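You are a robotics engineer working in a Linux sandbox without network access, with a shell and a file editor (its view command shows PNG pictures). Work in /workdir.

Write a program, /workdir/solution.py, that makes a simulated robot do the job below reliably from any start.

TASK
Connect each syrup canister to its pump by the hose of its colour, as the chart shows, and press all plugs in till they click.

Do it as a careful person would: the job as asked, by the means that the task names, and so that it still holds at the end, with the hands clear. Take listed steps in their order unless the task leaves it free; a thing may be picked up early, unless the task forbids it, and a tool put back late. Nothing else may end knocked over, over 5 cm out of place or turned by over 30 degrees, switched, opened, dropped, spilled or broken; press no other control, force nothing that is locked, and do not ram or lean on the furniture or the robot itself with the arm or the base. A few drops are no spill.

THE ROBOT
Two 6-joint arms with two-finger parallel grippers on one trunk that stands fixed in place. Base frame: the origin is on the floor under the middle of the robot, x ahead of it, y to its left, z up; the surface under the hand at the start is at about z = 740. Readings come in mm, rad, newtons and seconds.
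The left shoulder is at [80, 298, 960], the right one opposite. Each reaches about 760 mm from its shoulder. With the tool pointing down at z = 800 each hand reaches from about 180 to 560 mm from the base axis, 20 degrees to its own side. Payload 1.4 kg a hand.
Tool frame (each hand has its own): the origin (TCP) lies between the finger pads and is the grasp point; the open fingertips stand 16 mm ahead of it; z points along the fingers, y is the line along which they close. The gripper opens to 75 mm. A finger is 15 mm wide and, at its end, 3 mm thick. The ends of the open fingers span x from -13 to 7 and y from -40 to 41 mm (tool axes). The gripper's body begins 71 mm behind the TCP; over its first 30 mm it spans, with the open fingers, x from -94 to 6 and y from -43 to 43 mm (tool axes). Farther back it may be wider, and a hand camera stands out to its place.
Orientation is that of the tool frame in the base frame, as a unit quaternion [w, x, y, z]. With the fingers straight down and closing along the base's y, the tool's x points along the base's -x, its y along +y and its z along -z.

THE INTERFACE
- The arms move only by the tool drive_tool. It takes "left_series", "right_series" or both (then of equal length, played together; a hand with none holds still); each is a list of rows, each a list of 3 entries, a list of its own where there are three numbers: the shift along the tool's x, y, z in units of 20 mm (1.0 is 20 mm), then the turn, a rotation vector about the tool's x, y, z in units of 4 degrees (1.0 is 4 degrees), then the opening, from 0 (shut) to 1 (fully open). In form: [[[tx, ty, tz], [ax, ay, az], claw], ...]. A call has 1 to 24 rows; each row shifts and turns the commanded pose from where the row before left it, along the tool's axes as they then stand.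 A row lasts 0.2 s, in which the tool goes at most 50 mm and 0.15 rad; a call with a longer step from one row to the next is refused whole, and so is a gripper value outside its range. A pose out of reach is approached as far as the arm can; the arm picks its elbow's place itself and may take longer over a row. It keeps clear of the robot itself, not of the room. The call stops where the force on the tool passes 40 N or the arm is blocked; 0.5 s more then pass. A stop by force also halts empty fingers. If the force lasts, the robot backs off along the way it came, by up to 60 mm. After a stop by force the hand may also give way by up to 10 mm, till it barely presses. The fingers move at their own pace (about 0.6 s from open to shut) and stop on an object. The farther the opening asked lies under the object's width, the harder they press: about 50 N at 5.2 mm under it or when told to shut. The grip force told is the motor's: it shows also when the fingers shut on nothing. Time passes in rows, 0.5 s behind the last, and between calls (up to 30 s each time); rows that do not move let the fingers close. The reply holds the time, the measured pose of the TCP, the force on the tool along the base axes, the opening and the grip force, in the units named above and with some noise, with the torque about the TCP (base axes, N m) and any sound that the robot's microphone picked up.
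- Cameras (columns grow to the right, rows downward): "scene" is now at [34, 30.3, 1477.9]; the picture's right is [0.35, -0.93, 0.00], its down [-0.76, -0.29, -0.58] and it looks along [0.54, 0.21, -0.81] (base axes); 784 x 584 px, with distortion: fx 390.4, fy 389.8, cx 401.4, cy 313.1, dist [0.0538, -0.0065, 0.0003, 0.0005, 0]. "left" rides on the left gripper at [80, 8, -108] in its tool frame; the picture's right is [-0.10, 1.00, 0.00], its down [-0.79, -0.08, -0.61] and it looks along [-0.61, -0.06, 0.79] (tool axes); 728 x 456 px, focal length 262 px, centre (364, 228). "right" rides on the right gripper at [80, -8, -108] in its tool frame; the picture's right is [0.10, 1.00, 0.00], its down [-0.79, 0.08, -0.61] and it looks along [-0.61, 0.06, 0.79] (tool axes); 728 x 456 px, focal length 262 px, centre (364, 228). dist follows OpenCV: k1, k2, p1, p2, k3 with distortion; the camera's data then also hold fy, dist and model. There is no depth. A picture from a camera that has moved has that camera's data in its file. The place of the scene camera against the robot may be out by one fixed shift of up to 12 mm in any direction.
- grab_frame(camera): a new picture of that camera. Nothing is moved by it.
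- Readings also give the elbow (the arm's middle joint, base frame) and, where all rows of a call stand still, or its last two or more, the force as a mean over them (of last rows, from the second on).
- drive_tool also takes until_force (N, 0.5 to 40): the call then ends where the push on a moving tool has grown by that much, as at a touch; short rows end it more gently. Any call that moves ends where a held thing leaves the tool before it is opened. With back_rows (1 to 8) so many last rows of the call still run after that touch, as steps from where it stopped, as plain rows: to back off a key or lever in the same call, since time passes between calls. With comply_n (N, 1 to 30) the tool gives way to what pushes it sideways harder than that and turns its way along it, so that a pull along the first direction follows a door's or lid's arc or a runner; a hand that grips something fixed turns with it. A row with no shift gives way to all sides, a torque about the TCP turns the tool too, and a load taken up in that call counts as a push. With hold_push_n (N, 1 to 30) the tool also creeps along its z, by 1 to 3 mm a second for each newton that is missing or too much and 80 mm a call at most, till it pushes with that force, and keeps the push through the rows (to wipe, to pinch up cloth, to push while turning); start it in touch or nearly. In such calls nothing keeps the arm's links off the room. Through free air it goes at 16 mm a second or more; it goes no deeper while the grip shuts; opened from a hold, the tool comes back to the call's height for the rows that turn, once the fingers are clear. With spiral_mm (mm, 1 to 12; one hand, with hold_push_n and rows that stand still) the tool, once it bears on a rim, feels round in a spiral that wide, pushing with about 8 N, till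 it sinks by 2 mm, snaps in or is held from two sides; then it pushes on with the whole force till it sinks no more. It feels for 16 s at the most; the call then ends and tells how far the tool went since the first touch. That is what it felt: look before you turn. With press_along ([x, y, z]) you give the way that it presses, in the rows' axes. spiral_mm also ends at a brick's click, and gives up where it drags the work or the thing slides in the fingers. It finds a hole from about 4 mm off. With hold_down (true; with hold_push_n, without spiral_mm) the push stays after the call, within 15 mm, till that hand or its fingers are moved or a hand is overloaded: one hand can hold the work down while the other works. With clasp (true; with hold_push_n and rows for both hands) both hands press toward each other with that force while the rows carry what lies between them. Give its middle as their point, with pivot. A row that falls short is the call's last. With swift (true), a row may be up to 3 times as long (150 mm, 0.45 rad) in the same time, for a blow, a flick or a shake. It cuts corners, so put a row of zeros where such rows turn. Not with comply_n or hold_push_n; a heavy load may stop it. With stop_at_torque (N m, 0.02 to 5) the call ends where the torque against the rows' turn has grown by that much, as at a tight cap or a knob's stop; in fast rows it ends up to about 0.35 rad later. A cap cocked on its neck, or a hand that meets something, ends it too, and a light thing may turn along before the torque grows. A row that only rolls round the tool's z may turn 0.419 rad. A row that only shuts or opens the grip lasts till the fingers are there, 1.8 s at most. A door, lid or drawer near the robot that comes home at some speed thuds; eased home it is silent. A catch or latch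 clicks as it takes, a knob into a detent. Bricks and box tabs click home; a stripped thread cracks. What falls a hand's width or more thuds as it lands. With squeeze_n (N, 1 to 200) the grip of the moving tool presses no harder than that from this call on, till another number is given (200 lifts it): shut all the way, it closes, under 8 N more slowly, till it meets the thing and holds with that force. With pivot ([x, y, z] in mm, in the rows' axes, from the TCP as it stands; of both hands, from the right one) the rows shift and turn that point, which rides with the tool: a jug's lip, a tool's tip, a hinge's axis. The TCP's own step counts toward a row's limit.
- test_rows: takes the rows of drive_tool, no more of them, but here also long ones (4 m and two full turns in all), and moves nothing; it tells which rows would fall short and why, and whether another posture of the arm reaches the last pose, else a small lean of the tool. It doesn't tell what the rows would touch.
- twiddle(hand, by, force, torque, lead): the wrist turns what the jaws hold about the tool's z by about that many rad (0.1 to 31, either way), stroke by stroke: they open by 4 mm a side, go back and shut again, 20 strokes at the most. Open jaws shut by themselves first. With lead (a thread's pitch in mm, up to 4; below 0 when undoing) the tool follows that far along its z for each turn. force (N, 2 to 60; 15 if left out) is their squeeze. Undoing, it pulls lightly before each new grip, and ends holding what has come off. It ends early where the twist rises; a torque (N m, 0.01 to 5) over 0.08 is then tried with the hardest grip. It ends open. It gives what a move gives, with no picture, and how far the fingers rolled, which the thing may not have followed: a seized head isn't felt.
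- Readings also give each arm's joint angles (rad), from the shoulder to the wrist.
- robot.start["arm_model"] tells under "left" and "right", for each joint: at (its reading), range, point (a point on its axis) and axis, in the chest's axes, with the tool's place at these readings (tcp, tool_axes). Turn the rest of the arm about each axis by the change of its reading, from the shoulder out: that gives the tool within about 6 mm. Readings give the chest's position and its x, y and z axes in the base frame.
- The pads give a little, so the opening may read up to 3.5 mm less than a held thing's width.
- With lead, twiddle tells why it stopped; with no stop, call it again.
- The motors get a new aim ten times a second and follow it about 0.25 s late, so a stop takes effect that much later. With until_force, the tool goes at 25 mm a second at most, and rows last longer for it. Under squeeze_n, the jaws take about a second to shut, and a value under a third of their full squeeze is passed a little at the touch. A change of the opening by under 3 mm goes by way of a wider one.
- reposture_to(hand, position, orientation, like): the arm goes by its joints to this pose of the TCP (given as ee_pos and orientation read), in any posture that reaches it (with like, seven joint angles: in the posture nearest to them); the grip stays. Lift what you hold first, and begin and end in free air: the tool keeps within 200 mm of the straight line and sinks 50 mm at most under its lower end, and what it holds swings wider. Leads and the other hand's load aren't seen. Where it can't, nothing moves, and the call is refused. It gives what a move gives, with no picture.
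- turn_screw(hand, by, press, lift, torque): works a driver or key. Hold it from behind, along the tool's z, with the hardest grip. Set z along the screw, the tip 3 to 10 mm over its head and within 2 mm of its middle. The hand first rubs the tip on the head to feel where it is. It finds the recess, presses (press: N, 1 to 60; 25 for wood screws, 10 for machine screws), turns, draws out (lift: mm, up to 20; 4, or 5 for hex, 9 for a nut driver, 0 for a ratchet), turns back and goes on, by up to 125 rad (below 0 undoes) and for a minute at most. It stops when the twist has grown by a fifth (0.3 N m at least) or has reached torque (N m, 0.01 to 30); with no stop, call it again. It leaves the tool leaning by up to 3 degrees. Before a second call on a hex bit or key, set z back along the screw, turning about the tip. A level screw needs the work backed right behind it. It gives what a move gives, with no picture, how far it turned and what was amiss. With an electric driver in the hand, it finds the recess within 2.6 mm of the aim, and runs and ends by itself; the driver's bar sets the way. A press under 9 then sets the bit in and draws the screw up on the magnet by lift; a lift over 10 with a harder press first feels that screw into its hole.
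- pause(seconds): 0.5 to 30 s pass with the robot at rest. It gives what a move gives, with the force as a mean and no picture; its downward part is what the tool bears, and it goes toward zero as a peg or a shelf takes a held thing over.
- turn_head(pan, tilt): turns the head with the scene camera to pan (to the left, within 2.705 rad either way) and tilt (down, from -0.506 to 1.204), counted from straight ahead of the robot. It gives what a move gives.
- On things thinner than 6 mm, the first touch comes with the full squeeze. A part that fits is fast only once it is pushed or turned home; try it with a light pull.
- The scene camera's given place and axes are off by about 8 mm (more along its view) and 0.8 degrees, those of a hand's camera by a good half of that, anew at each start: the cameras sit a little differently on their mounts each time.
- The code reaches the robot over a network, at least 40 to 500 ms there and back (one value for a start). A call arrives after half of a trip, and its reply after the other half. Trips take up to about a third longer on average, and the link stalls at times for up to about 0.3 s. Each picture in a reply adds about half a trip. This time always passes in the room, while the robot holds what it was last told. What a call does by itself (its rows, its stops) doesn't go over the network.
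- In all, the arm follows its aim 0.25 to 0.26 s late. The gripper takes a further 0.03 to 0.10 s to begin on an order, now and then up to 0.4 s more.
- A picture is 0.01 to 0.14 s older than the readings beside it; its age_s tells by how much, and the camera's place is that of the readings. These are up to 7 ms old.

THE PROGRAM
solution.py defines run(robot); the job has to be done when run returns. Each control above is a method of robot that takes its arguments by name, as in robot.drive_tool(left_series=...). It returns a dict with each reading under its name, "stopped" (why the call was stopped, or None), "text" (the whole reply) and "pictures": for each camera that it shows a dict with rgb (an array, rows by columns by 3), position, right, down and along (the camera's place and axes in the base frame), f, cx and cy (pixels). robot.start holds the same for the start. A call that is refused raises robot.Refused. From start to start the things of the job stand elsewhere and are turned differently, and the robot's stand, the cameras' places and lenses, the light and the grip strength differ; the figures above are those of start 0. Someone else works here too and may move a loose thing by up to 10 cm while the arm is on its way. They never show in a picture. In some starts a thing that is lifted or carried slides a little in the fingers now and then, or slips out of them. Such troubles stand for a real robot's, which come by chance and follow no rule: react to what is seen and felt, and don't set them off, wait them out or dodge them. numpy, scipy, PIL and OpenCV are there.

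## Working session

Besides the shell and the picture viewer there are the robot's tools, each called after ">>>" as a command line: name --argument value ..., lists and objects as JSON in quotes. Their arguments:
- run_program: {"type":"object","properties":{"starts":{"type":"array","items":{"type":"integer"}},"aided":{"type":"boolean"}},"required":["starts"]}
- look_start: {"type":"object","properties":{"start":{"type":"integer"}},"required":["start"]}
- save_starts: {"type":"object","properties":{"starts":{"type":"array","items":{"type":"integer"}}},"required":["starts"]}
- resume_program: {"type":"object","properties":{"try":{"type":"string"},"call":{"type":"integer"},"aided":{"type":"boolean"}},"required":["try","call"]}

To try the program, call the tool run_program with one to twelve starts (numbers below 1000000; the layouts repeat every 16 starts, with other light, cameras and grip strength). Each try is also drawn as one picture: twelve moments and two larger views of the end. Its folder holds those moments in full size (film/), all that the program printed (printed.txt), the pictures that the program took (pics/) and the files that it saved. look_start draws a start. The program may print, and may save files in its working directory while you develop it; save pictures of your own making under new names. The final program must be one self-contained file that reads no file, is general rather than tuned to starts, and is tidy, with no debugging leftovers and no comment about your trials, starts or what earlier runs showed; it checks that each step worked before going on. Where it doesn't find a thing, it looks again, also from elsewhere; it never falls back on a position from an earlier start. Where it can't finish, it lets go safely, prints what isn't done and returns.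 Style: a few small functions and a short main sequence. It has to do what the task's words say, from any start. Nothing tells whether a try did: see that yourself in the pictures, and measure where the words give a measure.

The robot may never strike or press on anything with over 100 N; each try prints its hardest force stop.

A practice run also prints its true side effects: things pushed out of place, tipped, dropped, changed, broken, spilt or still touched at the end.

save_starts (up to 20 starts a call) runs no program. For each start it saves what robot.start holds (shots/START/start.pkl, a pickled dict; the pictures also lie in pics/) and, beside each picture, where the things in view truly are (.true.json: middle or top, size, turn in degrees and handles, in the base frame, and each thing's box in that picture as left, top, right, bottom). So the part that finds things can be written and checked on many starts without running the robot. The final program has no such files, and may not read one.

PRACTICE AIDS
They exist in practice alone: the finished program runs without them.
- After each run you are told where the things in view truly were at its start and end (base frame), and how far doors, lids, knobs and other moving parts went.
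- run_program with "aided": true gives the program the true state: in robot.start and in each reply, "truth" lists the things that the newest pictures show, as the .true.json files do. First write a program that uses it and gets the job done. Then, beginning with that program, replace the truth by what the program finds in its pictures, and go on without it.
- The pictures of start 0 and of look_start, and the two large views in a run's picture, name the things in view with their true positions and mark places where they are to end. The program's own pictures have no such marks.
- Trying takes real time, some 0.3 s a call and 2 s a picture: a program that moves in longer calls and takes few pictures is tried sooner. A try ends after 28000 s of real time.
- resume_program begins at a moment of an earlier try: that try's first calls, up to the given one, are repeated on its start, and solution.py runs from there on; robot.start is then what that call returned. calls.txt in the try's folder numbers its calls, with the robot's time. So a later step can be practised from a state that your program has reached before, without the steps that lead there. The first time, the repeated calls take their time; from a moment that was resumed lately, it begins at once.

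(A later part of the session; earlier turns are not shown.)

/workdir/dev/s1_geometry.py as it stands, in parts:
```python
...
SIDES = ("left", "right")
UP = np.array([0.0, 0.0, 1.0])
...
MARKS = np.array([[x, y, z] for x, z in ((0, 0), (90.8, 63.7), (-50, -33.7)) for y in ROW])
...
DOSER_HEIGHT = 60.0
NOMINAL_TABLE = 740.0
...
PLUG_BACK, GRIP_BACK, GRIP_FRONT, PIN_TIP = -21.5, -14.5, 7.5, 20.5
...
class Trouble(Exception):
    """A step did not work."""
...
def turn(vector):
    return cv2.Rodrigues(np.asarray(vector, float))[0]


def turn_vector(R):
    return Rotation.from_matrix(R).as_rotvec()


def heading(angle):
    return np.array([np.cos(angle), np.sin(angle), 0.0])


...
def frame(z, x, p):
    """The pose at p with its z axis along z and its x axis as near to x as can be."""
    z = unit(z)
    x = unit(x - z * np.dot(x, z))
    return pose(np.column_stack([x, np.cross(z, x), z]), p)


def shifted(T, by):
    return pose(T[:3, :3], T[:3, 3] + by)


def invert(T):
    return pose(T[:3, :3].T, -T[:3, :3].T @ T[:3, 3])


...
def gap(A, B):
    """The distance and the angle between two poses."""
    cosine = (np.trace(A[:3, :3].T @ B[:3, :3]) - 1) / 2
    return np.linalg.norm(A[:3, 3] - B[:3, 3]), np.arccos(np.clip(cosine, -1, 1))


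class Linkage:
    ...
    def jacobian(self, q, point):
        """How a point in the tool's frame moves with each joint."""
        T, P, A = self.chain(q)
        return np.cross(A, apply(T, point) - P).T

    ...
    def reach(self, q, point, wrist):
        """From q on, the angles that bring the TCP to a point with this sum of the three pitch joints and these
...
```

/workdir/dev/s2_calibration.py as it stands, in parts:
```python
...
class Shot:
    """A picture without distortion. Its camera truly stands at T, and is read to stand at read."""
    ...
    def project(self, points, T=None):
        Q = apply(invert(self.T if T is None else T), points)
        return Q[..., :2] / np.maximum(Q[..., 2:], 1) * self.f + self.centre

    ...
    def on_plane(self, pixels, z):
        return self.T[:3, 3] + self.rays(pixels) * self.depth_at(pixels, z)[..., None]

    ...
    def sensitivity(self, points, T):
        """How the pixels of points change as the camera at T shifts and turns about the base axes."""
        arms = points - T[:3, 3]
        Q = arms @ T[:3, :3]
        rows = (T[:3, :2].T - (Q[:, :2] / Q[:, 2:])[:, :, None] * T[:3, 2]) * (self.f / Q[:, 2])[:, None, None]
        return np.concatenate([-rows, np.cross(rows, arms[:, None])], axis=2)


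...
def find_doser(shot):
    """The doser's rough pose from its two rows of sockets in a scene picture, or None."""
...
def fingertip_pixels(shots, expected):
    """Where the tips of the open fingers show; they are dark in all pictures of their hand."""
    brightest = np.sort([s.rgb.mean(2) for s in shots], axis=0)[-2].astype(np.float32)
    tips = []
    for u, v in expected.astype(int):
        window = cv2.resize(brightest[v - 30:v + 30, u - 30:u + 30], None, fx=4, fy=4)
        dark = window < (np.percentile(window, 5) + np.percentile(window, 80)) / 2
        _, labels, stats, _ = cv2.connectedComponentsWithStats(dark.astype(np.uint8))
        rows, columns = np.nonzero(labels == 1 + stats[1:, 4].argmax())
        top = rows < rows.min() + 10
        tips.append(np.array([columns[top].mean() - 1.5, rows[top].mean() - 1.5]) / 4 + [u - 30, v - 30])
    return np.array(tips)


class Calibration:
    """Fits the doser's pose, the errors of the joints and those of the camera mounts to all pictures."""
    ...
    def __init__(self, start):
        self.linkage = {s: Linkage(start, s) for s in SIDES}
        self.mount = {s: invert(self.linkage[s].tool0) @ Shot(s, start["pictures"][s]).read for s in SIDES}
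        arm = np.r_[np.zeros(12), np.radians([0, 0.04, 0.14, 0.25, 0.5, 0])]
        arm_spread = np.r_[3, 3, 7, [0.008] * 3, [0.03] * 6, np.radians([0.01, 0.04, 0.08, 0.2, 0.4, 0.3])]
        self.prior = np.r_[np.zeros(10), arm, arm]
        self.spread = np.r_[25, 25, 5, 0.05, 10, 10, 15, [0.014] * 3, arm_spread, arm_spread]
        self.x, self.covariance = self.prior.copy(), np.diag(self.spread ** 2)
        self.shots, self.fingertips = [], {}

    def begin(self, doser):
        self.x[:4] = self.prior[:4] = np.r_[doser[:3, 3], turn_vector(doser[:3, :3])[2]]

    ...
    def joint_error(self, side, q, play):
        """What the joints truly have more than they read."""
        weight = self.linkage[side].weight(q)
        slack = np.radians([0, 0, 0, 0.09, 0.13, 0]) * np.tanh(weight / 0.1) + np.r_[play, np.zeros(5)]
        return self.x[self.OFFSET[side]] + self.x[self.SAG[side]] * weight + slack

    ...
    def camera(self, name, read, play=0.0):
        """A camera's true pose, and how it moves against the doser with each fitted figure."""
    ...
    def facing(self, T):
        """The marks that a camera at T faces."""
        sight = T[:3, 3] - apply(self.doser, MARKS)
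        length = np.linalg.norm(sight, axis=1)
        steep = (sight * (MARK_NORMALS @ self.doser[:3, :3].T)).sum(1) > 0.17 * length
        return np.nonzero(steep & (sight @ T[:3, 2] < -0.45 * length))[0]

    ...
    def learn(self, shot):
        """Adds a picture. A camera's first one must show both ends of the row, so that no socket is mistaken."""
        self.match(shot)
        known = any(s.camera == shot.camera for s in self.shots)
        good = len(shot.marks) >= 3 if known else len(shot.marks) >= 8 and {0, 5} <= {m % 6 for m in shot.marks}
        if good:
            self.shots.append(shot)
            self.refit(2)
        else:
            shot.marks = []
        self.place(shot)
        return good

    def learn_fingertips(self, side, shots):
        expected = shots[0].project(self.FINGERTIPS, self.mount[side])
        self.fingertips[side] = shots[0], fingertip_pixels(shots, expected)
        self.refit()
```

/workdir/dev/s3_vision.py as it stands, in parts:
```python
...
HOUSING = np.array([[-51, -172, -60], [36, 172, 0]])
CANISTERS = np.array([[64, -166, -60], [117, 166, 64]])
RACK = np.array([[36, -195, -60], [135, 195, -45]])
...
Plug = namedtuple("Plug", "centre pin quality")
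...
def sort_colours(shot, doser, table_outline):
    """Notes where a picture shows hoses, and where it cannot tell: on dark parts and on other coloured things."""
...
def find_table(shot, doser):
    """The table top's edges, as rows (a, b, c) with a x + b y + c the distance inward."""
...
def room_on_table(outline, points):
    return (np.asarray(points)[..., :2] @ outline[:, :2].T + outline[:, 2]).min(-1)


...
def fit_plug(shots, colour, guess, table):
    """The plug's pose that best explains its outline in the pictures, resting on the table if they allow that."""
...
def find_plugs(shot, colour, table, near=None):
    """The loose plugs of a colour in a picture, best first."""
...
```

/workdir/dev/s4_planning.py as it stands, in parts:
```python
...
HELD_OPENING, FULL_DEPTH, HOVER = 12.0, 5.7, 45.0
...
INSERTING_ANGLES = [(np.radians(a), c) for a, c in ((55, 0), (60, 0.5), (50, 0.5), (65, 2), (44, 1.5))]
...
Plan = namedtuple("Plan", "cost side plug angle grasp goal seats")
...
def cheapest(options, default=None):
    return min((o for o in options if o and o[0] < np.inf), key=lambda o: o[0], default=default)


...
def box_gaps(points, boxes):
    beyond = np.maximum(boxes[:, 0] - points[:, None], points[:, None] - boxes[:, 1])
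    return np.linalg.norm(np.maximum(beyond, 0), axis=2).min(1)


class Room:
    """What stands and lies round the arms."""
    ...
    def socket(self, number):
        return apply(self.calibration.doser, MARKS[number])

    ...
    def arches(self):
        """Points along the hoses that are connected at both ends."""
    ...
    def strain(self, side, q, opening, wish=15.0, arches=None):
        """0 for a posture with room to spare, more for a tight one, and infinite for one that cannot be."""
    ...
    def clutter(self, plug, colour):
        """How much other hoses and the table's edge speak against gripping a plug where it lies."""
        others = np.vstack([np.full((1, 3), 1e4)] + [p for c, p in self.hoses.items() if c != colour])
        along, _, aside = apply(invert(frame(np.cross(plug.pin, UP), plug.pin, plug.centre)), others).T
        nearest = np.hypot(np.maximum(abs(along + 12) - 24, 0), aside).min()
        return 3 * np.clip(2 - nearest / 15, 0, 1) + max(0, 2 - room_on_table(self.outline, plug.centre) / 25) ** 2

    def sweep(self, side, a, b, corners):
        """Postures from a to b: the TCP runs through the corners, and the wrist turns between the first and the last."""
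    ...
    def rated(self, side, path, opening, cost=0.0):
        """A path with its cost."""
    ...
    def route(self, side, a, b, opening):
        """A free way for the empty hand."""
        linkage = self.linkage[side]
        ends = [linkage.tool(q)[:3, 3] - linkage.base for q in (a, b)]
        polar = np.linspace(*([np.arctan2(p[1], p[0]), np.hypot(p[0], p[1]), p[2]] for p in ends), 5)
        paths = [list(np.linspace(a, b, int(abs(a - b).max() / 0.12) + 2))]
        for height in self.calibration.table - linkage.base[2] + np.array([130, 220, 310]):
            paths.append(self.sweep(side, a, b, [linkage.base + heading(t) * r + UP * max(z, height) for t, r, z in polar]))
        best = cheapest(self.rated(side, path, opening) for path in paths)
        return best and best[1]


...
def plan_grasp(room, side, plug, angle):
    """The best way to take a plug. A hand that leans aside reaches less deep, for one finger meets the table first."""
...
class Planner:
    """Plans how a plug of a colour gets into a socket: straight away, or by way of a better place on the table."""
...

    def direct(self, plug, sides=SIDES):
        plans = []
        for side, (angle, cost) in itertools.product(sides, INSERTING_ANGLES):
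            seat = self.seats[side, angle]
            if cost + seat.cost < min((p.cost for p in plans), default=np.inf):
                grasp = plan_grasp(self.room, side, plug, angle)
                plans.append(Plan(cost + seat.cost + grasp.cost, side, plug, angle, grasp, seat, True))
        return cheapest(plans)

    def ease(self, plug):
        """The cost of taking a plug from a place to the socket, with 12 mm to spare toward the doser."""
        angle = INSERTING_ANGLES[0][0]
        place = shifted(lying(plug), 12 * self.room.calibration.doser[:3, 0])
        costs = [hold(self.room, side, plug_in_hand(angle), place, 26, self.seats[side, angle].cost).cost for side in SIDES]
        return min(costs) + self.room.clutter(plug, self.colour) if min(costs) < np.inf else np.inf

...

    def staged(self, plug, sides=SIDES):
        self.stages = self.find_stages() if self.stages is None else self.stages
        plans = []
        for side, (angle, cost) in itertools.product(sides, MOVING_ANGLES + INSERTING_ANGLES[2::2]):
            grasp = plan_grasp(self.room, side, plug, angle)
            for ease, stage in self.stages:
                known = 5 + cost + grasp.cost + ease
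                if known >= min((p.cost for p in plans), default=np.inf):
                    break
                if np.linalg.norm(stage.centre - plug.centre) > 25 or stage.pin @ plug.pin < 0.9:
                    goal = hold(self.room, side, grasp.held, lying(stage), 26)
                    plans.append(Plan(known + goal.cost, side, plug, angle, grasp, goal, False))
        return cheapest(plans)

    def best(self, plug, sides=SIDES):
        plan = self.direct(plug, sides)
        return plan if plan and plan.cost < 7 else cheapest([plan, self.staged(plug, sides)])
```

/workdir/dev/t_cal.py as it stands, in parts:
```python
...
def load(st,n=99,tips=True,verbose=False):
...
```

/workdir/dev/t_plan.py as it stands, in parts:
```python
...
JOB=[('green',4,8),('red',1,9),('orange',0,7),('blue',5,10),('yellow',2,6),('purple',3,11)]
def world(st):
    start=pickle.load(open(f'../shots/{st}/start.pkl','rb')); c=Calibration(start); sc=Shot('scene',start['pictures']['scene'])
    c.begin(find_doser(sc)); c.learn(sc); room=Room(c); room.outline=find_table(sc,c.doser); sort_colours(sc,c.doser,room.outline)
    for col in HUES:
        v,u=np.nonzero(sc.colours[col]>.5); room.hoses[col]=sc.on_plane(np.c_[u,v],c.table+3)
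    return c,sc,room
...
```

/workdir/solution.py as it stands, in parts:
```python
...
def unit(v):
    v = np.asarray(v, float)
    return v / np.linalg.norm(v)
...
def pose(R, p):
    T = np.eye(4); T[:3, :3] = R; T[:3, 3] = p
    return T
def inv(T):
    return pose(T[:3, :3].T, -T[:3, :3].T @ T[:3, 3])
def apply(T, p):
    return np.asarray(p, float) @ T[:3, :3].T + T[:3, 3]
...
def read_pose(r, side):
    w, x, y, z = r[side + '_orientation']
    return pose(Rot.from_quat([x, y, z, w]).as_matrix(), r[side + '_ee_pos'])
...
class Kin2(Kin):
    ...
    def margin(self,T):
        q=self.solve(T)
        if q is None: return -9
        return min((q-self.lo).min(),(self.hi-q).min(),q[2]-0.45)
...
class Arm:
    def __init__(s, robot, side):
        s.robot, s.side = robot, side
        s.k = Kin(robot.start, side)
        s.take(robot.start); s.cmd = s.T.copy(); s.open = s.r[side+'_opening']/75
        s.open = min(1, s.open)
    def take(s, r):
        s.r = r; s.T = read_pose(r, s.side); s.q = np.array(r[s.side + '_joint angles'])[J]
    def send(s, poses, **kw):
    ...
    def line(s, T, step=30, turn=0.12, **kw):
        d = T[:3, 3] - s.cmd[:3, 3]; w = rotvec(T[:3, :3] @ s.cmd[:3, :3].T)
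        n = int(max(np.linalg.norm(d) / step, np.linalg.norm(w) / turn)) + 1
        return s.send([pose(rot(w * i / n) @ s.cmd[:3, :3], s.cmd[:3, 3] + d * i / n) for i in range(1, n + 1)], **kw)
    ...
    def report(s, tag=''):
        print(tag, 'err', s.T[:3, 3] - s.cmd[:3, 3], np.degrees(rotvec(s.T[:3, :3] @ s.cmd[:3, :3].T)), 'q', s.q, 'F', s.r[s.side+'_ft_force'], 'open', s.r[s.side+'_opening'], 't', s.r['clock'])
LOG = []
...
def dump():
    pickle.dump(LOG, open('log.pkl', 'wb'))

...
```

```bash
cd /workdir/dev; python3 - <<'E'
s=open('s2_calibration.py').read()
s=s.replace("self.shots, self.fingertips = [], {}","self.shots, self.fingertips, self.covered = [], {}, []")
s=s.replace('''        """The marks that a camera at T faces."""''','''        """The uncovered marks that a camera at T faces."""''')
s=s.replace("return np.nonzero(steep & (sight @ T[:3, 2] < -0.45 * length))[0]","return np.setdiff1d(np.nonzero(steep & (sight @ T[:3, 2] < -0.45 * length))[0], self.covered)")
s=s.replace('''        else:
            shot.marks = []
''','''        elif not known:
            shot.marks = []
''')
s=s.replace("self.prior = np.r_[np.zeros(10), arm, arm]","self.prior = np.r_[1e3, 0, NOMINAL_TABLE + DOSER_HEIGHT, np.zeros(7), arm, arm]")
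open('s2_calibration.py','w').write(s)
s=open('s4_planning.py').read()
a=s.index("    def direct(self, plug")
s=s[:a]+'''    def direct(self, plug, sides, angles=INSERTING_ANGLES):
        plans = []
        for side, (angle, cost) in itertools.product(sides, angles):
            seat = self.seats[side, angle]
            if cost + seat.cost < min((p.cost for p in plans), default=np.inf):
                grasp = plan_grasp(self.room, side, plug, angle)
                plans.append(Plan(cost + seat.cost + grasp.cost, side, plug, angle, grasp, seat._replace(held=grasp.held), True))
        return cheapest(plans)

'''+s[s.index("    def ease(self, plug"):s.index("    def best(self")].replace("def staged(self, plug, sides=SIDES)","def staged(self, plug, sides)")+'''    def best(self, plug, sides=SIDES):
        plan = self.direct(plug, sides)
        return plan if plan and plan.cost < 5.5 else cheapest([plan, self.staged(plug, sides)])

    def revised(self, plan, plug):
        """The plan for a plug that is now known better; it keeps its angle if that still does."""
        same = plan.seats and self.direct(plug, [plan.side], [a for a in INSERTING_ANGLES if a[0] == plan.angle])
        return same if same and same.cost < plan.cost + 0.5 else self.best(plug, [plan.side])

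    def landings(self, plan, onward):
        """Where the loose end may come down as the held plug is brought to its goal, each with its cost."""
        room, place = self.room, plan.goal.place
        if not plan.seats:
            return [(c, place[:3, 3] - length * place[:3, 2]) for c, length in ((0, 200), (2, 120), (4, 40))]
        options = []
        for bearing, length in itertools.product(np.radians([-90, -75, -60, -45, -30, 30, 45, 60, 75, 90]), (190, 225)):
            out = turn(bearing * UP) @ -room.calibration.doser[:3, 0]
            spot = np.r_[(place[:3, 3] + length * out)[:2], room.calibration.table + 6.5]
            x, y, _ = apply(invert(room.calibration.doser), spot)
            if (x < -90 or abs(y) > 250) and room_on_table(room.outline, spot) > 30:
                under_hand = 8 * max(0, -out @ place[:3, 0] - 0.6)
                options.append((min(onward.ease(Plug(spot, out, 1)), 8) + under_hand, spot))
        return sorted(options, key=lambda o: o[0])[:5]

    def carry(self, plan, a, b, onward):
        """The way of a held plug. A loose hose is lifted clear and laid out; a connected one is never stretched."""
        room, options = self.room, []
        doser, table = room.calibration.doser, room.calibration.table
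        start, end = (room.linkage[plan.side].tool(q)[:3, 3] for q in (a, b))
        if self.anchor is None:
            x, y, _ = apply(invert(doser), start)
            front = apply(doser, [min(x, -120), y, 0])
            for (cost, spot), height in itertools.product(self.landings(plan, onward), (290, 250, 210)):
                corners = [np.r_[p[:2], table + height] for p in (front, spot)] + [end + 20 * UP]
                options.append((cost + (290 - height) / 20, corners))
        else:
            for pull, height in itertools.product((0.15, 0.35), (215, 235) if plan.seats else (80, 130, 180)):
                corners = [np.r_[p[:2], max(table + height, p[2])] for p in (start + pull * (self.anchor - start), end)]
                stretch = max(np.linalg.norm(p - self.anchor - 30 * UP) for p in corners)
                options.append((max(0, stretch - 215) / 10, corners))
        best = cheapest(room.rated(plan.side, room.sweep(plan.side, a, b, corners), HELD_OPENING, 2 * cost)
                        for cost, corners in options)
        return best and best[1]
'''
open('s4_planning.py','w').write(s)
E
cat > s5_arm.py <<'E'
from s4_planning import *

# ---------------------------------------------------------------- moving an arm

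class Arm:
    """One arm. Postures are true joint angles; aims and readings are those that its motors know."""

    STIFFNESS = np.array([80, 80, 80, 10, 10, 10.0])

    def __init__(self, robot, side, room):
        self.robot, self.side, self.room = robot, side, room
        self.linkage, self.calibration = room.linkage[side], room.calibration
        self.play, self.snapped, self.claw = 0.0, False, 75.0
        self.note(robot.start)
        self.aim = self.reading

    def note(self, reply):
        self.reply, self.opening = reply, reply[self.side + "_opening"]
        R = Rotation.from_quat(np.roll(reply[self.side + "_orientation"], -1)).as_matrix()
        self.reading = self.linkage.solve(pose(R, reply[self.side + "_ee_pos"]))
        self.snapped |= any(line.startswith("heard") and "snap" in line for line in reply["text"].splitlines())

    def error(self, q):
        return self.calibration.joint_error(self.side, q, self.play)

    @property
    def q(self):
        return self.reading + self.error(self.reading)

    @property
    def tool(self):
        return self.linkage.tool(self.q)

    def solve(self, tool):
        q = self.linkage.solve(tool)
        if self.linkage.margin(q) < -0.05:
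            raise Trouble(f"the {self.side} arm cannot reach that pose")
        return q

    def drive(self, aims, pace=40.0):
        """Leads the motors through aims, with rows of at most pace mm."""
        aims = np.array([self.aim, *aims])
        steps = np.array([gap(self.linkage.tool(a), self.linkage.tool(b)) + (abs(a - b).max(),) for a, b in zip(aims, aims[1:])])
        effort = np.cumsum(np.r_[0, (steps / [pace, 0.125, 0.18]).max(1) + 1e-6])
        ticks = np.linspace(0, effort[-1], int(effort[-1]) + 2)
        aims = np.column_stack([np.interp(ticks, effort, column) for column in aims.T])
        for first in range(0, len(aims) - 1, 24):
            self.send(aims[first:first + 25])

    def send(self, aims):
        poses = [self.linkage.tool(q) for q in aims]
        moves = [invert(A) @ B for A, B in zip(poses, poses[1:])]
        rows = [[list(D[:3, 3] / 20), list(np.degrees(turn_vector(D[:3, :3])) / 4), self.claw / 75] for D in moves]
        self.note(self.robot.drive_tool(**{self.side + "_series": rows}))
        swing = [d for d in aims[-1, 0] - aims[:, 0] if abs(d) > 0.004]
        self.aim, self.play = aims[-1], -np.radians(0.1) * np.sign(swing[-1]) if swing else self.play
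        if self.reply["stopped"]:
            self.give_up(f"the {self.side} arm was stopped: {self.reply['stopped']}")

    def give_up(self, reason):
        """Makes the pose that the arm has got to its commanded one, and reports the trouble."""
        self.aim, reply = self.reading, self.reply
        try:
            self.note(self.robot.reposture_to(hand=self.side, position=reply[self.side + "_ee_pos"],
                                              orientation=reply[self.side + "_orientation"], like=reply[self.side + "_joint angles"]))
        except self.robot.Refused:
            pass
        raise Trouble(reason)

    def follow(self, path, pace=40.0):
        """Moves through postures in free air."""
        if path is None:
            raise Trouble(f"the {self.side} arm finds no free way")
        self.drive([q - self.error(q) for q in path], pace)
        miss, twist = gap(self.tool, self.linkage.tool(path[-1]))
        if miss > 22 or twist > 0.15:
            self.give_up(f"the {self.side} arm fell {miss:.0f} mm short")

    def travel(self, q, claw):
        self.claw = claw
        self.follow(self.room.route(self.side, self.q, q, min(claw, 50)))

    def shift(self, *steps, pace=15.0):
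        """Moves the hand by one shift after the other, turning it only where the wrist's range demands that."""
        path, point = [self.q], self.tool[:3, 3]
        for step in steps:
            for part in np.linspace(0, 1, int(np.linalg.norm(step) / 20) + 2)[1:]:
                q = self.linkage.reach(path[-1], point + part * step, np.r_[path[0][1:4].sum(), path[0][4:]])
                path += [q] if self.linkage.margin(q) > 0 else []
            point = point + step
        self.follow(path, pace)

    def settle(self, q, point):
        """Works against the joints' friction till a point of the tool is where it would be in the posture q."""
        for _ in range(4):
            if np.linalg.norm(self.linkage.jacobian(q, point) @ (q - self.q)) > 0.9:
                self.drive([self.aim + np.clip(q - self.q, -0.03, 0.03)])

    def give(self, q, point, force):
        """How far the soft joints yield when a point of the tool presses with this force."""
        return self.linkage.jacobian(q, point).T @ force / 1000 / self.STIFFNESS

    def grip(self, claw):
        self.claw = claw
        self.drive([self.aim])

    def look(self):
        self.note(self.robot.grab_frame(camera=self.side))
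        shot = Shot(self.side, self.reply["pictures"][self.side], self.play)
        self.calibration.place(shot)
        return shot

    def park(self):
        """Takes the hand aside, out of the scene camera's view."""
        out = 1 if self.side == "left" else -1
        q = self.solve(frame(-UP, [0, -out, 0], [110, 560 * out, 1010]))
        if abs(q - self.q).max() > 0.1:
            self.travel(q, self.claw)
E
cat > s6_job.py <<'E'
from s5_arm import *

# ---------------------------------------------------------------- the steps of the job

PIN_LENGTH = PIN_TIP - GRIP_FRONT
PROBES = [(0, 0), (3.5, 0), (-3.5, 0), (7, 0), (-7, 0), (1.8, 3), (-1.8, -3), (1.8, -3), (-1.8, 3),
          (5.3, 3), (-5.3, -3), (5.3, -3), (-5.3, 3), (10.5, 0), (-10.5, 0)]


def calibration_views(arm):
    """Roomy postures in which the hand's camera sees the doser's marks, with what these would tell."""
    calibration, random, views = arm.calibration, np.random.default_rng(0), []
    lens = Shot(arm.side, arm.robot.start["pictures"][arm.side])
    for _ in range(4000):
        bearing, pitch, roll = random.uniform([-1.3, -1.1, -1.2], [1.3, 0.5, 1.2])
        R = turn(bearing * UP) @ turn([0, pitch, 0]) @ turn(roll * np.cos(pitch) ** 2 * UP) @ np.diag([-1, 1, -1])
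        tool = pose(R, calibration.doser[:3, 3] + random.uniform([-170, -300, 50], [100, 300, 230]))
        q = arm.linkage.solve(tool)
        if arm.linkage.margin(q) < 0.15:
            continue
        T = tool @ calibration.mount[arm.side]
        marks = calibration.facing(T)
        pixels = lens.project(apply(calibration.doser, MARKS[marks]), T)
        across, down = abs(pixels[:, 0] - lens.centre[0]), pixels[:, 1] - lens.centre[1]
        marks = marks[lens.inside(pixels, 20) & ((down < -40) | (across > 210) | ((across < 50) & (down < 70)))]
        if len(marks) >= 6 and arm.room.strain(arm.side, q, 75, 50) == 0:
            J = lens.sensitivity(apply(calibration.doser, MARKS[marks]), T).reshape(-1, 6)
            known = np.linalg.inv(calibration.SHAKE + np.linalg.inv(J.T @ J / calibration.PIXEL ** 2))
            G = calibration.camera(arm.side, T)[1]
            views.append((q, len(marks) >= 10 and {0, 5} <= set(marks % 6), G, known))
        if len(views) == 120:
            break
    return views


def calibrate(arm):
    """Looks at the doser from the postures that tell most about the arm's errors."""
    calibration, views, shots, learnt = arm.calibration, calibration_views(arm), [], 0

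    def worth(view):
        q, whole, G, known = view
        gain = np.linalg.slogdet(np.eye(6) + known @ G @ calibration.covariance @ G.T)[1]
        return gain - 0.3 * abs(q - arm.q).max() + 100 * (whole and not learnt)

    while learnt < 7 and len(shots) < 14 and views:
        q = views.pop(int(np.argmax([worth(view) for view in views])))[0]
        try:
            arm.travel(q, 75)
        except Trouble as trouble:
            log('calibrate', trouble)  #dev
            continue
        shots.append(arm.look())
        learnt += calibration.learn(shots[-1])
        log('view', arm.side, q, len(shots[-1].marks))  #dev
    if learnt < 4:
        raise Trouble(f"the {arm.side} hand's camera does not find the doser")
    calibration.learn_fingertips(arm.side, shots)


def hover_tool(hold_):
    return shifted(hold_.place @ invert(hold_.held), HOVER * UP)


def look_for_hoses(arm):
    shot = arm.look()
    sort_colours(shot, arm.calibration.doser, arm.room.outline)
    return shot


def side_view(arm, plan):
    """A posture from which the hand's camera sees the plug from aside."""
    room, tool, options = arm.room, hover_tool(plan.grasp), []
    for aside, rise in itertools.product((-120, 120, -80, 80), (30, 70, 110)):
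        q = arm.linkage.solve(shifted(tool, aside * unit(tool[:3, 1] * [1, 1, 0]) + rise * UP))
        cost = room.strain(arm.side, q, 40, 35, room.arches())
        if cost < np.inf:
            eye = (arm.linkage.tool(q) @ arm.calibration.mount[arm.side])[:3, 3]
            sight = apply(invert(arm.calibration.doser), np.linspace(eye, plan.plug.centre, 30))
            hidden = box_gaps(sight, np.array([HOUSING, CANISTERS])).min() < 6
            options.append((cost + 5 * hidden + rise / 100 - abs(aside) / 50 + abs(q - arm.q).max() / 4, q))
    return cheapest(options, (0, arm.q))[1]


def examine(arm, planner, plan):
    """Looks at the plug from aside and from above; gives the plan for it as it truly lies, with the hand over it."""
    colour, table, expected = planner.colour, arm.calibration.table, plan.plug.centre
    arm.travel(side_view(arm, plan), plan.grasp.opening + 12)
    shots = [look_for_hoses(arm)]
    plugs = [p for p in loose_plugs(arm.room, shots[0], colour, expected) if np.linalg.norm(p.centre - expected) < 150]
    plug = min(plugs, key=lambda p: np.linalg.norm(p.centre - expected) - 150 * p.quality, default=plan.plug)
    log('side view', plugs, shot=shots[0], plug=plug)  #dev
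    for _ in range(3):
        plan = planner.revised(plan, plug)
        log('revised', plan)  #dev
        if plan is None:
            break
        miss, twist = gap(hover_tool(plan.grasp), arm.tool)
        if len(shots) > 1 and miss < 15 and twist < 0.3:
            return plan
        arm.travel(arm.solve(hover_tool(plan.grasp)), plan.grasp.opening + 12)
        shots.append(look_for_hoses(arm))
        plug = fit_plug(shots, colour, plug, table)
        log('top view', plug, shot=shots[-1], plug=plug)  #dev
        if plug.quality < 0.55:
            planner.corrections.append((expected, None))
            raise Trouble(f"no {colour} plug lies where one was expected")
    planner.corrections.append((expected, plug))
    raise Trouble(f"the {arm.side} hand cannot take the {colour} plug as it lies")


def loose_plugs(room, shot, colour, near=None):
    """The plugs of a colour that a picture shows lying on the table."""
    plugs = find_plugs(shot, colour, room.calibration.table, near)
    inside = [box_gaps(apply(invert(room.calibration.doser), [p.centre]), np.array([HOUSING, CANISTERS, RACK]))[0] for p in plugs]
    return [p for p, distance in zip(plugs, inside) if distance > 1]


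def check_grip(arm):
    if not HELD_OPENING - 2 < arm.opening < HELD_OPENING + 2.5:
        raise Trouble(f"the {arm.side} hand does not hold a plug: its opening is {arm.opening:.1f} mm")


def pick_up(arm, grasp):
    tool, middle = grasp.place @ invert(grasp.held), grasp.held[:3, 3]
    near, low = (arm.solve(shifted(tool, height * UP)) for height in (9, -1.5))
    arm.claw = grasp.opening
    arm.follow([arm.solve(shifted(tool, 30 * UP)), near], 15)
    arm.settle(near, middle)
    arm.drive([arm.aim + low - near], 6)
    log('down', (arm.tool @ grasp.held)[:3, 3] - grasp.place[:3, 3])  #dev
    arm.grip(0)
    log('shut', arm.opening, (arm.tool @ grasp.held)[:3, 3] - grasp.place[:3, 3])  #dev
    check_grip(arm)
    arm.shift(HOVER * UP)
    check_grip(arm)


def lay_down(arm, goal):
    arm.follow([arm.solve(shifted(goal.place @ invert(goal.held), height * UP)) for height in (25, 1)], 12)
    arm.grip(28)
    arm.shift(HOVER * UP)


class Insertion:
    """Feels for a socket with the pin of the held plug, and presses the plug home."""

    def __init__(self, arm, socket, goal):
        shot = arm.look()
        arm.calibration.learn(shot)
        self.arm, self.held = arm, goal.held
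        self.place = invert(shot.correction) @ pose(goal.place[:3, :3], arm.room.socket(socket) + GRIP_FRONT * UP)
        self.tip = apply(self.held, PIN_TIP * UP)
        log('hover', shot.marks, self.place[:3, 3] - goal.place[:3, 3], shot=shot, held=self.held, tool=arm.tool)  #dev

    def posture(self, ahead, aside, depth):
        """The posture with the pin's tip so far off the socket's middle and below its rim."""
        return self.arm.solve(self.place @ pose(np.eye(3), [ahead, aside, depth - PIN_LENGTH]) @ invert(self.held))

    def where(self):
        return apply(invert(self.place) @ self.arm.tool, self.tip) - GRIP_FRONT * UP

    def press(self, q, force):
        """Presses down; a push ahead relieves the wrist, which would otherwise yield too far."""
        push = self.place[:3, :3] @ [max(0, force - 9), 0, force]
        self.arm.drive([q - self.arm.error(q) + self.arm.give(q, self.tip, push)], 15)
        log('press', force, self.where(), self.arm.reply[self.arm.side + '_ft_force'], self.arm.snapped)  #dev

    def find(self):
        for probe in PROBES:
            over = self.posture(*probe, -5)
            self.arm.follow([self.posture(*self.where()[:2], -7), over], 15)
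            self.arm.settle(over, self.tip)
            log('probe', probe, self.where())  #dev
            self.press(self.posture(*probe, 10), 6)
            check_grip(self.arm)
            if self.where()[2] > 4.5:
                return
        raise Trouble("the pin does not find the socket")

    def press_home(self):
        q = self.posture(*self.where()[:2], PIN_LENGTH + 3)
        for force in (9, 11, 13, 16, 19, 22):
            if not self.arm.snapped:
                self.press(q, force)
        self.arm.drive([self.arm.reading], 25)
        if not self.arm.snapped:
            raise Trouble("the plug does not click")

    def carry_out(self):
        self.arm.snapped = False
        self.find()
        self.press_home()
        self.arm.grip(26)
        self.arm.shift(-22 * self.place[:3, 0] + 8 * UP, 60 * UP)


class Job:
    def __init__(self, robot):
        self.robot, self.calibration = robot, Calibration(robot.start)
        self.room = Room(self.calibration)
        self.arms = {side: Arm(robot, side, self.room) for side in SIDES}

    def scene(self):
        """A scene picture with both hands out of the way."""
        for arm in self.arms.values():
            arm.park()
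        shot = Shot("scene", self.robot.grab_frame(camera="scene")["pictures"]["scene"])
        self.calibration.place(shot)
        return shot

    def get_bearings(self):
        """Finds the doser and the table, and calibrates both arms."""
        for arm in self.arms.values():
            arm.shift(max(0, 1010 - arm.tool[2, 3]) * UP, pace=40)
        shot = self.scene()
        self.calibration.begin(find_doser(shot))
        self.calibration.learn(shot)
        for arm in self.arms.values():
            calibrate(arm)
            arm.park()
        self.calibration.place(shot)
        self.room.outline = find_table(shot, self.calibration.doser)
        log('calibrated', self.calibration.x[:4], cal=self.calibration.x.copy(), outline=self.room.outline)  #dev

    def survey(self):
        """A scene picture, from which the places of the hoses are noted."""
        shot = self.scene()
        sort_colours(shot, self.calibration.doser, self.room.outline)
        for colour, cover in shot.colours.items():
            self.room.hoses[colour] = shot.on_plane(np.argwhere(cover > 0.5)[:, ::-1], self.calibration.table + 3)
        log('survey', shot=shot)  #dev
        return shot

    def choose(self, planner, shot):
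        """The best plan for any loose plug of the planner's colour."""
        options = []
        for plug in loose_plugs(self.room, shot, planner.colour):
            plug = next((p for at, p in planner.corrections[::-1] if np.linalg.norm(at - plug.centre) < 15), plug)
            plan = plug and planner.best(plug)
            log('candidate', plug, plan)  #dev
            if plan:
                options.append((plan.cost + self.room.clutter(plug, planner.colour) + 30 * max(0, 0.8 - plug.quality), plan))
        if not options:
            raise Trouble(f"no {planner.colour} plug is seen within reach")
        return cheapest(options)[1]

    def connect(self, colour, socket, onward):
        """Brings a plug of this colour into a socket; its other one is meant for the socket onward."""
        corrections = []
        for _ in range(6):
            try:
                shot = self.survey()
                planner = Planner(self.room, colour, socket)
                planner.corrections = corrections
                plan = self.choose(planner, shot)
                arm = self.arms[plan.side]
                plan = examine(arm, planner, plan)
                corrections.clear()
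                pick_up(arm, plan.grasp)
                if DEV_LOOK: log('lifted', shot=arm.look(), held=plan.grasp.held, tool=arm.tool)  #dev
                arm.follow(planner.carry(plan, arm.q, arm.solve(hover_tool(plan.goal)), Planner(self.room, colour, onward)), 28)
                check_grip(arm)
                if not plan.seats:
                    lay_down(arm, plan.goal)
                    continue
                Insertion(arm, socket, plan.goal).carry_out()
                self.room.seated[socket] = colour
                self.calibration.covered.append(socket)
                log('SEATED', colour, socket)  #dev
                return True
            except Trouble as trouble:
                print(trouble)
                for arm in self.arms.values():
                    if arm.claw == 0:
                        arm.grip(30)
                        arm.shift(60 * UP)
        return False


def run(robot):
    robot = Spy(robot)  #dev
    job = Job(robot)
    job.get_bearings()
    for colour, pump, lid in [('green', 4, 8), ('red', 1, 9), ('orange', 0, 7), ('blue', 5, 10), ('yellow', 2, 6), ('purple', 3, 11)][:DEV_HOSES]:
        robot.colour = colour  #dev
        job.connect(colour, pump, lid) and job.connect(colour, lid, pump)
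    job.survey()
E
cat > dev_log.py <<'E'
import pickle, time
np.set_printoptions(precision=2, suppress=True, linewidth=220)
DEV_HOSES, DEV_LOOK = 2, True
SPY, NOTES = [], []
def fmt(a):
    if isinstance(a, Plug): return 'Plug(%s yaw %.0f dip %.0f q %.2f)' % (a.centre.round(1), np.degrees(np.arctan2(a.pin[1], a.pin[0])), -np.degrees(np.arcsin(a.pin[2])), a.quality)
    if isinstance(a, Plan):
        d = a.goal.place[:3, 0 if a.seats else 2]
        return 'Plan(%s %s a%.0f cost %.1f g %.1f open %.0f roll %.0f s %.1f goal %s dir %.0f)' % ('direct' if a.seats else 'STAGE', a.side, np.degrees(a.angle), a.cost, a.grasp.cost, a.grasp.opening, np.degrees(np.arcsin(a.grasp.place[2, 1])), a.goal.cost, a.goal.place[:2, 3].round(), np.degrees(np.arctan2(d[1], d[0])))
    if isinstance(a, list): return '[' + ', '.join(map(fmt, a)) + ']'
    return str(a)
def log(*args, shot=None, **keep):
    spy = SPY[-1] if SPY else None
    print('%5.0f c%d p%d' % ((spy.clock, spy.calls, spy.pic) if spy else (0, 0, 0)), *map(fmt, args))
    if spy and (shot is not None or keep):
        if shot is not None: keep.update(T=shot.T, read=shot.read, camera=shot.camera, play=shot.play)
        if 'plug' in keep: keep['plug'] = tuple(keep['plug'])
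        NOTES.append(dict(keep, tag=args[0], pic=spy.pic, colour=spy.colour, truth=spy.truth)); pickle.dump(NOTES, open('notes.pkl', 'wb'))
class Spy:
    def __init__(self, robot):
        self.robot, self.start, self.Refused = robot, robot.start, robot.Refused
        self.clock = self.calls = self.pic = 0; self.colour = ''; self.truth = None; SPY.append(self)
    def __getattr__(self, name):
        def call(**kw):
            r = getattr(self.robot, name)(**kw); self.calls += 1; self.clock = r.get('clock', self.clock)
            odd = [l for l in r['text'].split('\n') if l and not l.startswith(('left_', 'right_', 'chest', 'head pan', 'clock'))]
            if name == 'grab_frame':
                self.pic = self.calls; self.truth = r.get('truth')
                t = [(t['centre'], t['yaw'], t['tilt']) for t in self.truth or [] if t['name'] == self.colour + ' hose plug']
                if t: print('          truth', kw['camera'], t)
                odd = [l for l in odd if 'heard' in l]
            if odd or r.get('stopped'): print('          !!', name, r.get('stopped'), odd)
            return r
        return call
E
cat > mk.sh <<'E'
#!/bin/bash
# mk.sh dev|final [sed-expr]: concatenates the modules, drops local imports; final also drops #dev lines
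python3 - "$@" <<'PY'
import sys,re,glob
mode=sys.argv[1]; out=''
files=sorted(glob.glob('/workdir/dev/s[0-9]_*.py'))+(['/workdir/dev/dev_log.py'] if mode=='dev' else [])
for f in files:
    t=re.sub(r'^from \w+ import \*\n\n?','',open(f).read(),flags=re.M)
    if mode=='final': t=re.sub(r'^.*#dev\n','',t,flags=re.M)
    out+=t.rstrip('\n')+'\n\n\n'
out=out.rstrip('\n')+'\n'
for extra in sys.argv[2:]: out+=extra+'\n'
open('/workdir/solution.py','w').write(out)
PY
E
./mk.sh dev; python3 -c "import sys; sys.path.insert(0,'/workdir'); import solution"; python3 -m pyflakes /workdir/solution.py 2>&1 | head
```

```text
python3.13: No module named pyflakes
```

```bash
cd /workdir/dev; cat > t_job.py <<'E'
from t_plan import *
from s6_job import *
import s6_job
exec(open('dev_log.py').read())
class Mock:
    def __init__(s,start): s.start=start
for st in map(int,sys.argv[1:]):
    c,sc,room=world(st); start=pickle.load(open(f'../shots/{st}/start.pkl','rb'))
    arms={s:Arm(Mock(start),s,room) for s in SIDES}
    park={s:arms[s].solve(frame(-UP,[0,-o,0],[110,560*o,1010])) for s,o in zip(SIDES,(1,-1))}
    for s in SIDES:
        t=time.time(); v=calibration_views(arms[s]); print(st,s,len(v),sum(x[1] for x in v),'%.1fs'%(time.time()-t),end=' ')
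        t=time.time(); print(sum(room.route(s,a[0],b[0],50) is None for a,b in zip(v[:10],v[1:])),room.route(s,arms[s].q,park[s],50) is None,'%.2fs'%((time.time()-t)/11))
    for col,pump,lid in JOB:
        pl=Planner(room,col,pump); ps=[p for p in loose_plugs(room,sc,col) if p.pin[0]<0]
        plan=ps and pl.best(ps[0])
        if plan:
            arm=arms[plan.side]; t=time.time(); sv=side_view(arm,plan); a=arm.solve(hover_tool(plan.grasp)); b=arm.solve(hover_tool(plan.goal))
            r=[room.route(plan.side,park[plan.side],sv,40),room.route(plan.side,sv,a,40),room.route(plan.side,b,park[plan.side],30)]
            on=Planner(room,col,lid); L=pl.landings(plan,on); path=pl.carry(plan,a,b,on)
            print('  ',col,fmt(plan),[x and len(x) for x in r],path and (len(path),int(max(arm.linkage.tool(q)[2,3] for q in path))),[(round(float(x),1),*map(int,(y-plan.goal.place[:3,3])[:2])) for x,y in L[:2]],'%.1fs'%(time.time()-t),end=' ')
            room.seated[pump]=col; room.hoses.pop(col)
            if plan.seats and L:
                pl=Planner(room,col,lid); out=unit((L[0][1]-plan.goal.place[:3,3])*[1,1,0]); plan=pl.best(Plug(L[0][1],out,1))
                if plan:
                    arm=arms[plan.side]; path=pl.carry(plan,arm.solve(hover_tool(plan.grasp)),arm.solve(hover_tool(plan.goal)),None); print('B',plan.side,plan.seats,round(plan.cost,1),path and len(path),end='')
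                else: print('B none',end='')
            print()
        room.seated[pump]=room.seated[lid]=col
E
python3 t_job.py 0 5 8 9 15
```

```text
0 left 120 31 0.4s 0 False 0.03s
0 right 120 64 0.5s 0 False 0.03s
   green Plan(direct right a60 cost 1.4 g 0.9 open 26 roll 0 s 0.0 goal [393. 146.] dir -0) [18, 6, 33] (18, 1031) [(8.0, -94, 164), (8.0, -111, 195)] 0.6s B left True 4.5 12
   red Plan(direct left a55 cost 0.7 g 0.6 open 26 roll 0 s 0.1 goal [394. 314.] dir -15) [9, 5, 17] (21, 1031) [(8.0, 0, 189), (8.0, 0, 224)] 0.7s B left False 8.4 8
   orange Plan(direct left a65 cost 3.1 g 1.0 open 26 roll 13 s 0.1 goal [394. 370.] dir -30) [17, 8, 16] (35, 1031) [(2.3, 0, 189), (2.9, -48, 183)] 0.9s B left True 1.2 13
   blue Plan(direct left a55 cost 4.7 g 4.7 open 34 roll 13 s 0.0 goal [393.  90.] dir -0) [6, 4, 26] (30, 1031) [(1.7, -159, -158), (3.9, -113, -194)] 0.8s B left True 0.7 14
   yellow Plan(direct left a55 cost 0.4 g 0.3 open 22 roll 0 s 0.0 goal [394. 258.] dir 15) [10, 5, 21] (21, 1031) [(8.0, 0, 224), (8.0, -94, 164)] 0.8s B left False 7.6 9
   purple Plan(direct right a60 cost 0.6 g 0.1 open 22 roll -0 s 0.0 goal [394. 202.] dir -0) [16, 4, 35] (18, 991) [(8.0, -94, 164), (8.0, -111, 195)] 0.7s B left True 4.9 19
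5 left 120 40 0.6s 0 False 0.03s
5 right 120 54 0.5s 0 False 0.04s
   green Plan(direct right a55 cost 0.4 g 0.4 open 22 roll 0 s 0.0 goal [343. -19.] dir -0) [13, 4, 22] (18, 1031) [(8.0, -93, 165), (8.0, -110, 195)] 0.7s B left True 4.5 13
   red Plan(direct left a55 cost 0.4 g 0.3 open 22 roll 0 s 0.0 goal [345. 149.] dir -0) [12, 4, 19] (21, 1031) [(8.0, 1, 189), (8.0, 1, 224)] 0.7s B left False 10.1 8
   orange Plan(direct right a55 cost 0.3 g 0.3 open 22 roll 0 s 0.0 goal [345. 205.] dir -0) [16, 4, None] None [(3.7, 1, 224), (3.7, -56, 217)] 0.4s B left True 0.7 13
   blue Plan(direct left a55 cost 0.3 g 0.3 open 22 roll -0 s 0.0 goal [343. -75.] dir -0) [9, 5, 32] None [(0.7, -1, -224), (0.7, -60, -216)] 0.8s B right True 0.7 13
   yellow Plan(direct left a55 cost 0.5 g 0.4 open 22 roll 0 s 0.0 goal [344.  93.] dir 15) [14, 5, 25] (20, 1031) [(8.0, 1, 224), (8.0, -93, 165)] 0.7s B left False 8.3 8
   purple Plan(direct right a55 cost 0.3 g 0.3 open 22 roll 0 s 0.0 goal [344.  37.] dir -15) [13, 4, 30] (18, 1031) [(8.0, -135, -133), (8.0, -96, -163)] 0.6s B right True 4.0 14
8 left 120 40 0.3s 0 False 0.03s
8 right 120 51 0.5s 0 False 0.05s
   green Plan(direct right a60 cost 1.9 g 1.4 open 30 roll 0 s 0.0 goal [407. -73.] dir 1) [12, 5, 20] (19, 1029) [(8.0, -97, 163), (8.0, -115, 193)] 0.5s B left True 4.5 13
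   red Plan(direct left a55 cost 0.4 g 0.4 open 22 roll 0 s 0.0 goal [404.  95.] dir 1) [13, 4, 19] (21, 1029) [(8.0, -2, 189), (8.0, -3, 224)] 0.4s B left False 8.8 16
   orange Plan(direct right a55 cost 0.4 g 0.4 open 22 roll 0 s 0.0 goal [404. 151.] dir 1) [14, 4, 35] None [(1.4, -2, 189), (1.7, -161, 156)] 0.6s B left True 0.8 13
   blue Plan(direct left a55 cost 0.8 g 0.8 open 26 roll 0 s 0.0 goal [ 408. -129.] dir 1) [12, 5, 35] None [(0.7, 3, -224), (0.7, -55, -218)] 0.6s B right True 0.7 13
   yellow Plan(direct left a55 cost 0.4 g 0.4 open 22 roll 0 s 0.0 goal [405.  39.] dir 16) [10, 4, 27] (20, 1029) [(8.0, -3, 224), (8.0, -97, 163)] 0.6s B left False 7.6 12
   purple Plan(STAGE left a105 cost 5.5 g 0.0 open 22 roll 0 s 0.0 goal [242. 279.] dir -89) [30, 4, 14] (33, 989) [(0.0, -2, 199), (2.0, -1, 119)] 0.6s Traceback (most recent call last):
  File "/workdir/dev/t_job.py", line 12, in <module>
    t=time.time(); v=calibration_views(arms[s]); print(st,s,len(v),sum(x[1] for x in v),'%.1fs'%(time.time()-t),end=' ')
                     ~~~~~~~~~~~~~~~~~^^^^^^^^^
  File "/workdir/dev/s6_job.py", line 28, in calibration_views
    known = np.linalg.inv(calibration.SHAKE + np.linalg.inv(J.T @ J / calibration.PIXEL ** 2))
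                                              ~~~~~~~~~~~~~^^^^^^^^^^^^^^^^^^^^^^^^^^^^^^^^^^
    ainv = _umath_linalg.inv(a, signature=signature)
    raise LinAlgError("Singular matrix")
numpy.linalg.LinAlgError: Singular matrix
```

```bash
cd /workdir/dev; python3 - <<'E'
s=open('s6_job.py').read()
s=s.replace("np.linalg.inv(J.T @ J / calibration.PIXEL ** 2))","np.linalg.inv(J.T @ J / calibration.PIXEL ** 2 + 1e-3 * np.eye(6)))")
open('s6_job.py','w').write(s)
s=open('s4_planning.py').read()
old=s[s.index("        for height in self.calibration.table - linkage.base[2]"):s.index("        best = cheapest(self.rated(side, path, opening) for path in paths)")]
new='''        for height, (near, far) in itertools.product((130, 220, 310), ((0, 1e3), (340, 480))):
            height += self.calibration.table - linkage.base[2]
            corners = [linkage.base + heading(t) * (r if i in (0, 4) else np.clip(r, near, far)) + UP * max(z, height)
                       for i, (t, r, z) in enumerate(polar)]
            paths.append(self.sweep(side, a, b, corners))
'''
s=s.replace(old,new)
s=s.replace("return sorted(options, key=lambda o: o[0])[:5]","return options")
old=s[s.index("        best = cheapest(room.rated(plan.side, room.sweep"):]
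new='''        best = np.inf, None
        for cost, corners in sorted(options, key=lambda o: o[0]):
            if 2 * cost + 4 < best[0]:
                best = cheapest([best, room.rated(plan.side, room.sweep(plan.side, a, b, corners), HELD_OPENING, 2 * cost)], best)
        return best[1]
'''
s=s.replace(old,new)
open('s4_planning.py','w').write(s)
s=open('t_job.py').read()
s=s.replace("L=pl.landings(plan,on);","L=sorted(pl.landings(plan,on),key=lambda o:o[0]);")
open('t_job.py','w').write(s)
E
python3 t_job.py 0 1 2 3 4 5 6 7 8 9 10 11 12 13 14 15 > /tmp/o.txt; grep -c . /tmp/o.txt; grep -n "None\|none\|True 0.0" /tmp/o.txt; tail -24 /tmp/o.txt
```

```text
126
36:   orange Plan(direct left a55 cost 2.7 g 2.7 open 30 roll 13 s 0.0 goal [396. 370.] dir -14) [33, 10, 16] None [(2.5, -114, 193), (2.8, -60, 216)] 1.4s B left True 0.7 14
43:   orange Plan(direct right a55 cost 0.3 g 0.3 open 22 roll 0 s 0.0 goal [345. 205.] dir -0) [16, 4, None] (27, 1031) [(3.7, 1, 224), (3.7, -56, 217)] 1.2s B left True 0.7 13
54:   purple Plan(direct right a60 cost 0.9 g 0.4 open 22 roll 0 s 0.0 goal [ 402. -108.] dir -0) [9, 4, 25] (19, 1031) [(8.0, -94, 164), (8.0, -111, 195)] 0.9s B left True 6.9 None
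78:   purple Plan(direct right a55 cost 0.4 g 0.3 open 22 roll -0 s 0.0 goal [341. 152.] dir -15) [14, 5, None] (20, 1029) [(8.0, -133, -135), (8.0, -94, -165)] 1.1s B right True 6.3 15
91:   orange Plan(STAGE right a105 cost 5.4 g 0.0 open 22 roll 0 s 0.0 goal [280. 136.] dir -90) [18, 4, 22] None [(0.0, 0, 199), (2.0, 0, 119)] 0.8s 
13 left 120 40 0.6s 0 False 0.08s
13 right 120 49 0.5s 0 False 0.08s
   green Plan(direct right a55 cost 2.7 g 2.7 open 30 roll -13 s 0.0 goal [405. -72.] dir 1) [12, 4, 20] (18, 1030) [(8.0, -96, 163), (8.0, -114, 193)] 0.8s B left True 4.5 13
   red Plan(direct left a55 cost 0.3 g 0.3 open 22 roll 0 s 0.0 goal [403.  96.] dir 1) [15, 4, 19] (19, 1030) [(8.0, -1, 189), (8.0, -2, 224)] 0.9s B left False 8.5 8
   orange Plan(direct right a55 cost 0.3 g 0.3 open 22 roll 0 s 0.0 goal [403. 152.] dir 1) [15, 4, 35] (26, 1030) [(0.7, -114, 193), (0.7, -60, 216)] 1.3s B left True 0.7 14
   blue Plan(direct left a55 cost 0.4 g 0.4 open 22 roll -0 s 0.0 goal [ 405. -128.] dir 1) [12, 4, 35] (22, 1029) [(0.7, -110, -195), (0.7, -56, -217)] 1.2s B right True 0.7 14
   yellow Plan(direct left a60 cost 1.1 g 0.6 open 22 roll 0 s 0.0 goal [404.  40.] dir 1) [19, 14, 27] (19, 1030) [(8.0, -2, 224), (8.0, -96, 163)] 1.0s B left False 7.6 10
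   purple Plan(direct right a60 cost 1.1 g 0.6 open 22 roll 0 s 0.0 goal [404. -16.] dir 1) [12, 3, 29] (19, 1030) [(8.0, -96, 163), (8.0, -114, 193)] 1.0s B left True 5.8 16
14 left 120 38 0.6s 0 False 0.09s
14 right 120 52 0.6s 0 False 0.07s
   green Plan(direct right a60 cost 1.5 g 1.0 open 26 roll -0 s 0.0 goal [403. -10.] dir 1) [14, 4, 21] (18, 1031) [(8.0, -97, 163), (8.0, -114, 193)] 0.8s B left True 4.5 13
   red Plan(direct left a60 cost 0.6 g 0.1 open 22 roll 0 s 0.0 goal [401. 158.] dir 1) [9, 4, 18] (17, 1031) [(8.0, -2, 189), (8.0, -2, 224)] 0.8s B left False 8.5 8
   orange Plan(direct right a55 cost 0.4 g 0.3 open 22 roll 0 s 0.0 goal [401. 214.] dir 16) [10, 4, 36] (27, 1031) [(1.5, -2, 224), (2.3, -2, 189)] 1.5s B left True 0.7 13
   blue Plan(direct left a55 cost 0.4 g 0.4 open 22 roll 0 s 0.0 goal [404. -66.] dir 1) [9, 4, 31] (24, 1031) [(0.7, -110, -196), (0.7, -55, -218)] 1.6s B right True 0.7 14
   yellow Plan(direct left a55 cost 0.4 g 0.3 open 22 roll 0 s 0.0 goal [402. 102.] dir 16) [14, 4, 26] (21, 1031) [(8.0, -2, 224), (8.0, -97, 163)] 0.9s B left False 7.6 10
   purple Plan(direct right a60 cost 0.6 g 0.1 open 22 roll -0 s 0.0 goal [403.  46.] dir 1) [13, 4, 31] (18, 1031) [(8.0, -97, 163), (8.0, -114, 193)] 1.1s B left True 5.7 16
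15 left 120 40 0.4s 0 False 0.08s
15 right 120 62 0.6s 0 False 0.06s
   green Plan(direct right a65 cost 5.6 g 3.6 open 30 roll -25 s 0.0 goal [448. 192.] dir -1) [17, 7, 23] (19, 1030) [(8.0, -92, 165), (8.0, -110, 196)] 0.8s B left True 4.5 13
   red Plan(direct left a60 cost 2.5 g 2.0 open 26 roll -13 s 0.0 goal [450. 360.] dir -1) [9, 6, 19] (20, 1030) [(8.0, 2, 189), (8.0, 2, 224)] 0.8s B left False 8.4 13
   orange Plan(direct left a55 cost 4.0 g 4.0 open 34 roll 13 s 0.0 goal [451. 416.] dir -1) [18, 8, 17] (36, 1030) [(2.0, -46, 184), (3.5, -193, 114)] 0.8s B left True 1.0 14
   blue Plan(direct left a55 cost 2.3 g 2.3 open 30 roll 0 s 0.0 goal [448. 136.] dir -1) [7, 4, 25] (30, 1030) [(2.9, -161, -157), (3.7, -114, -193)] 1.0s B left True 0.7 14
   yellow Plan(direct left a60 cost 0.9 g 0.4 open 26 roll 0 s 0.0 goal [450. 304.] dir -1) [10, 5, 19] (20, 1030) [(8.0, 2, 224), (8.0, -92, 165)] 1.1s B left False 7.6 16
   purple Plan(direct left a60 cost 1.1 g 0.6 open 26 roll 0 s 0.0 goal [449. 248.] dir -1) [18, 7, 20] (20, 1030) [(8.0, -92, 165), (8.0, -110, 196)] 1.3s B left True 4.9 18
```

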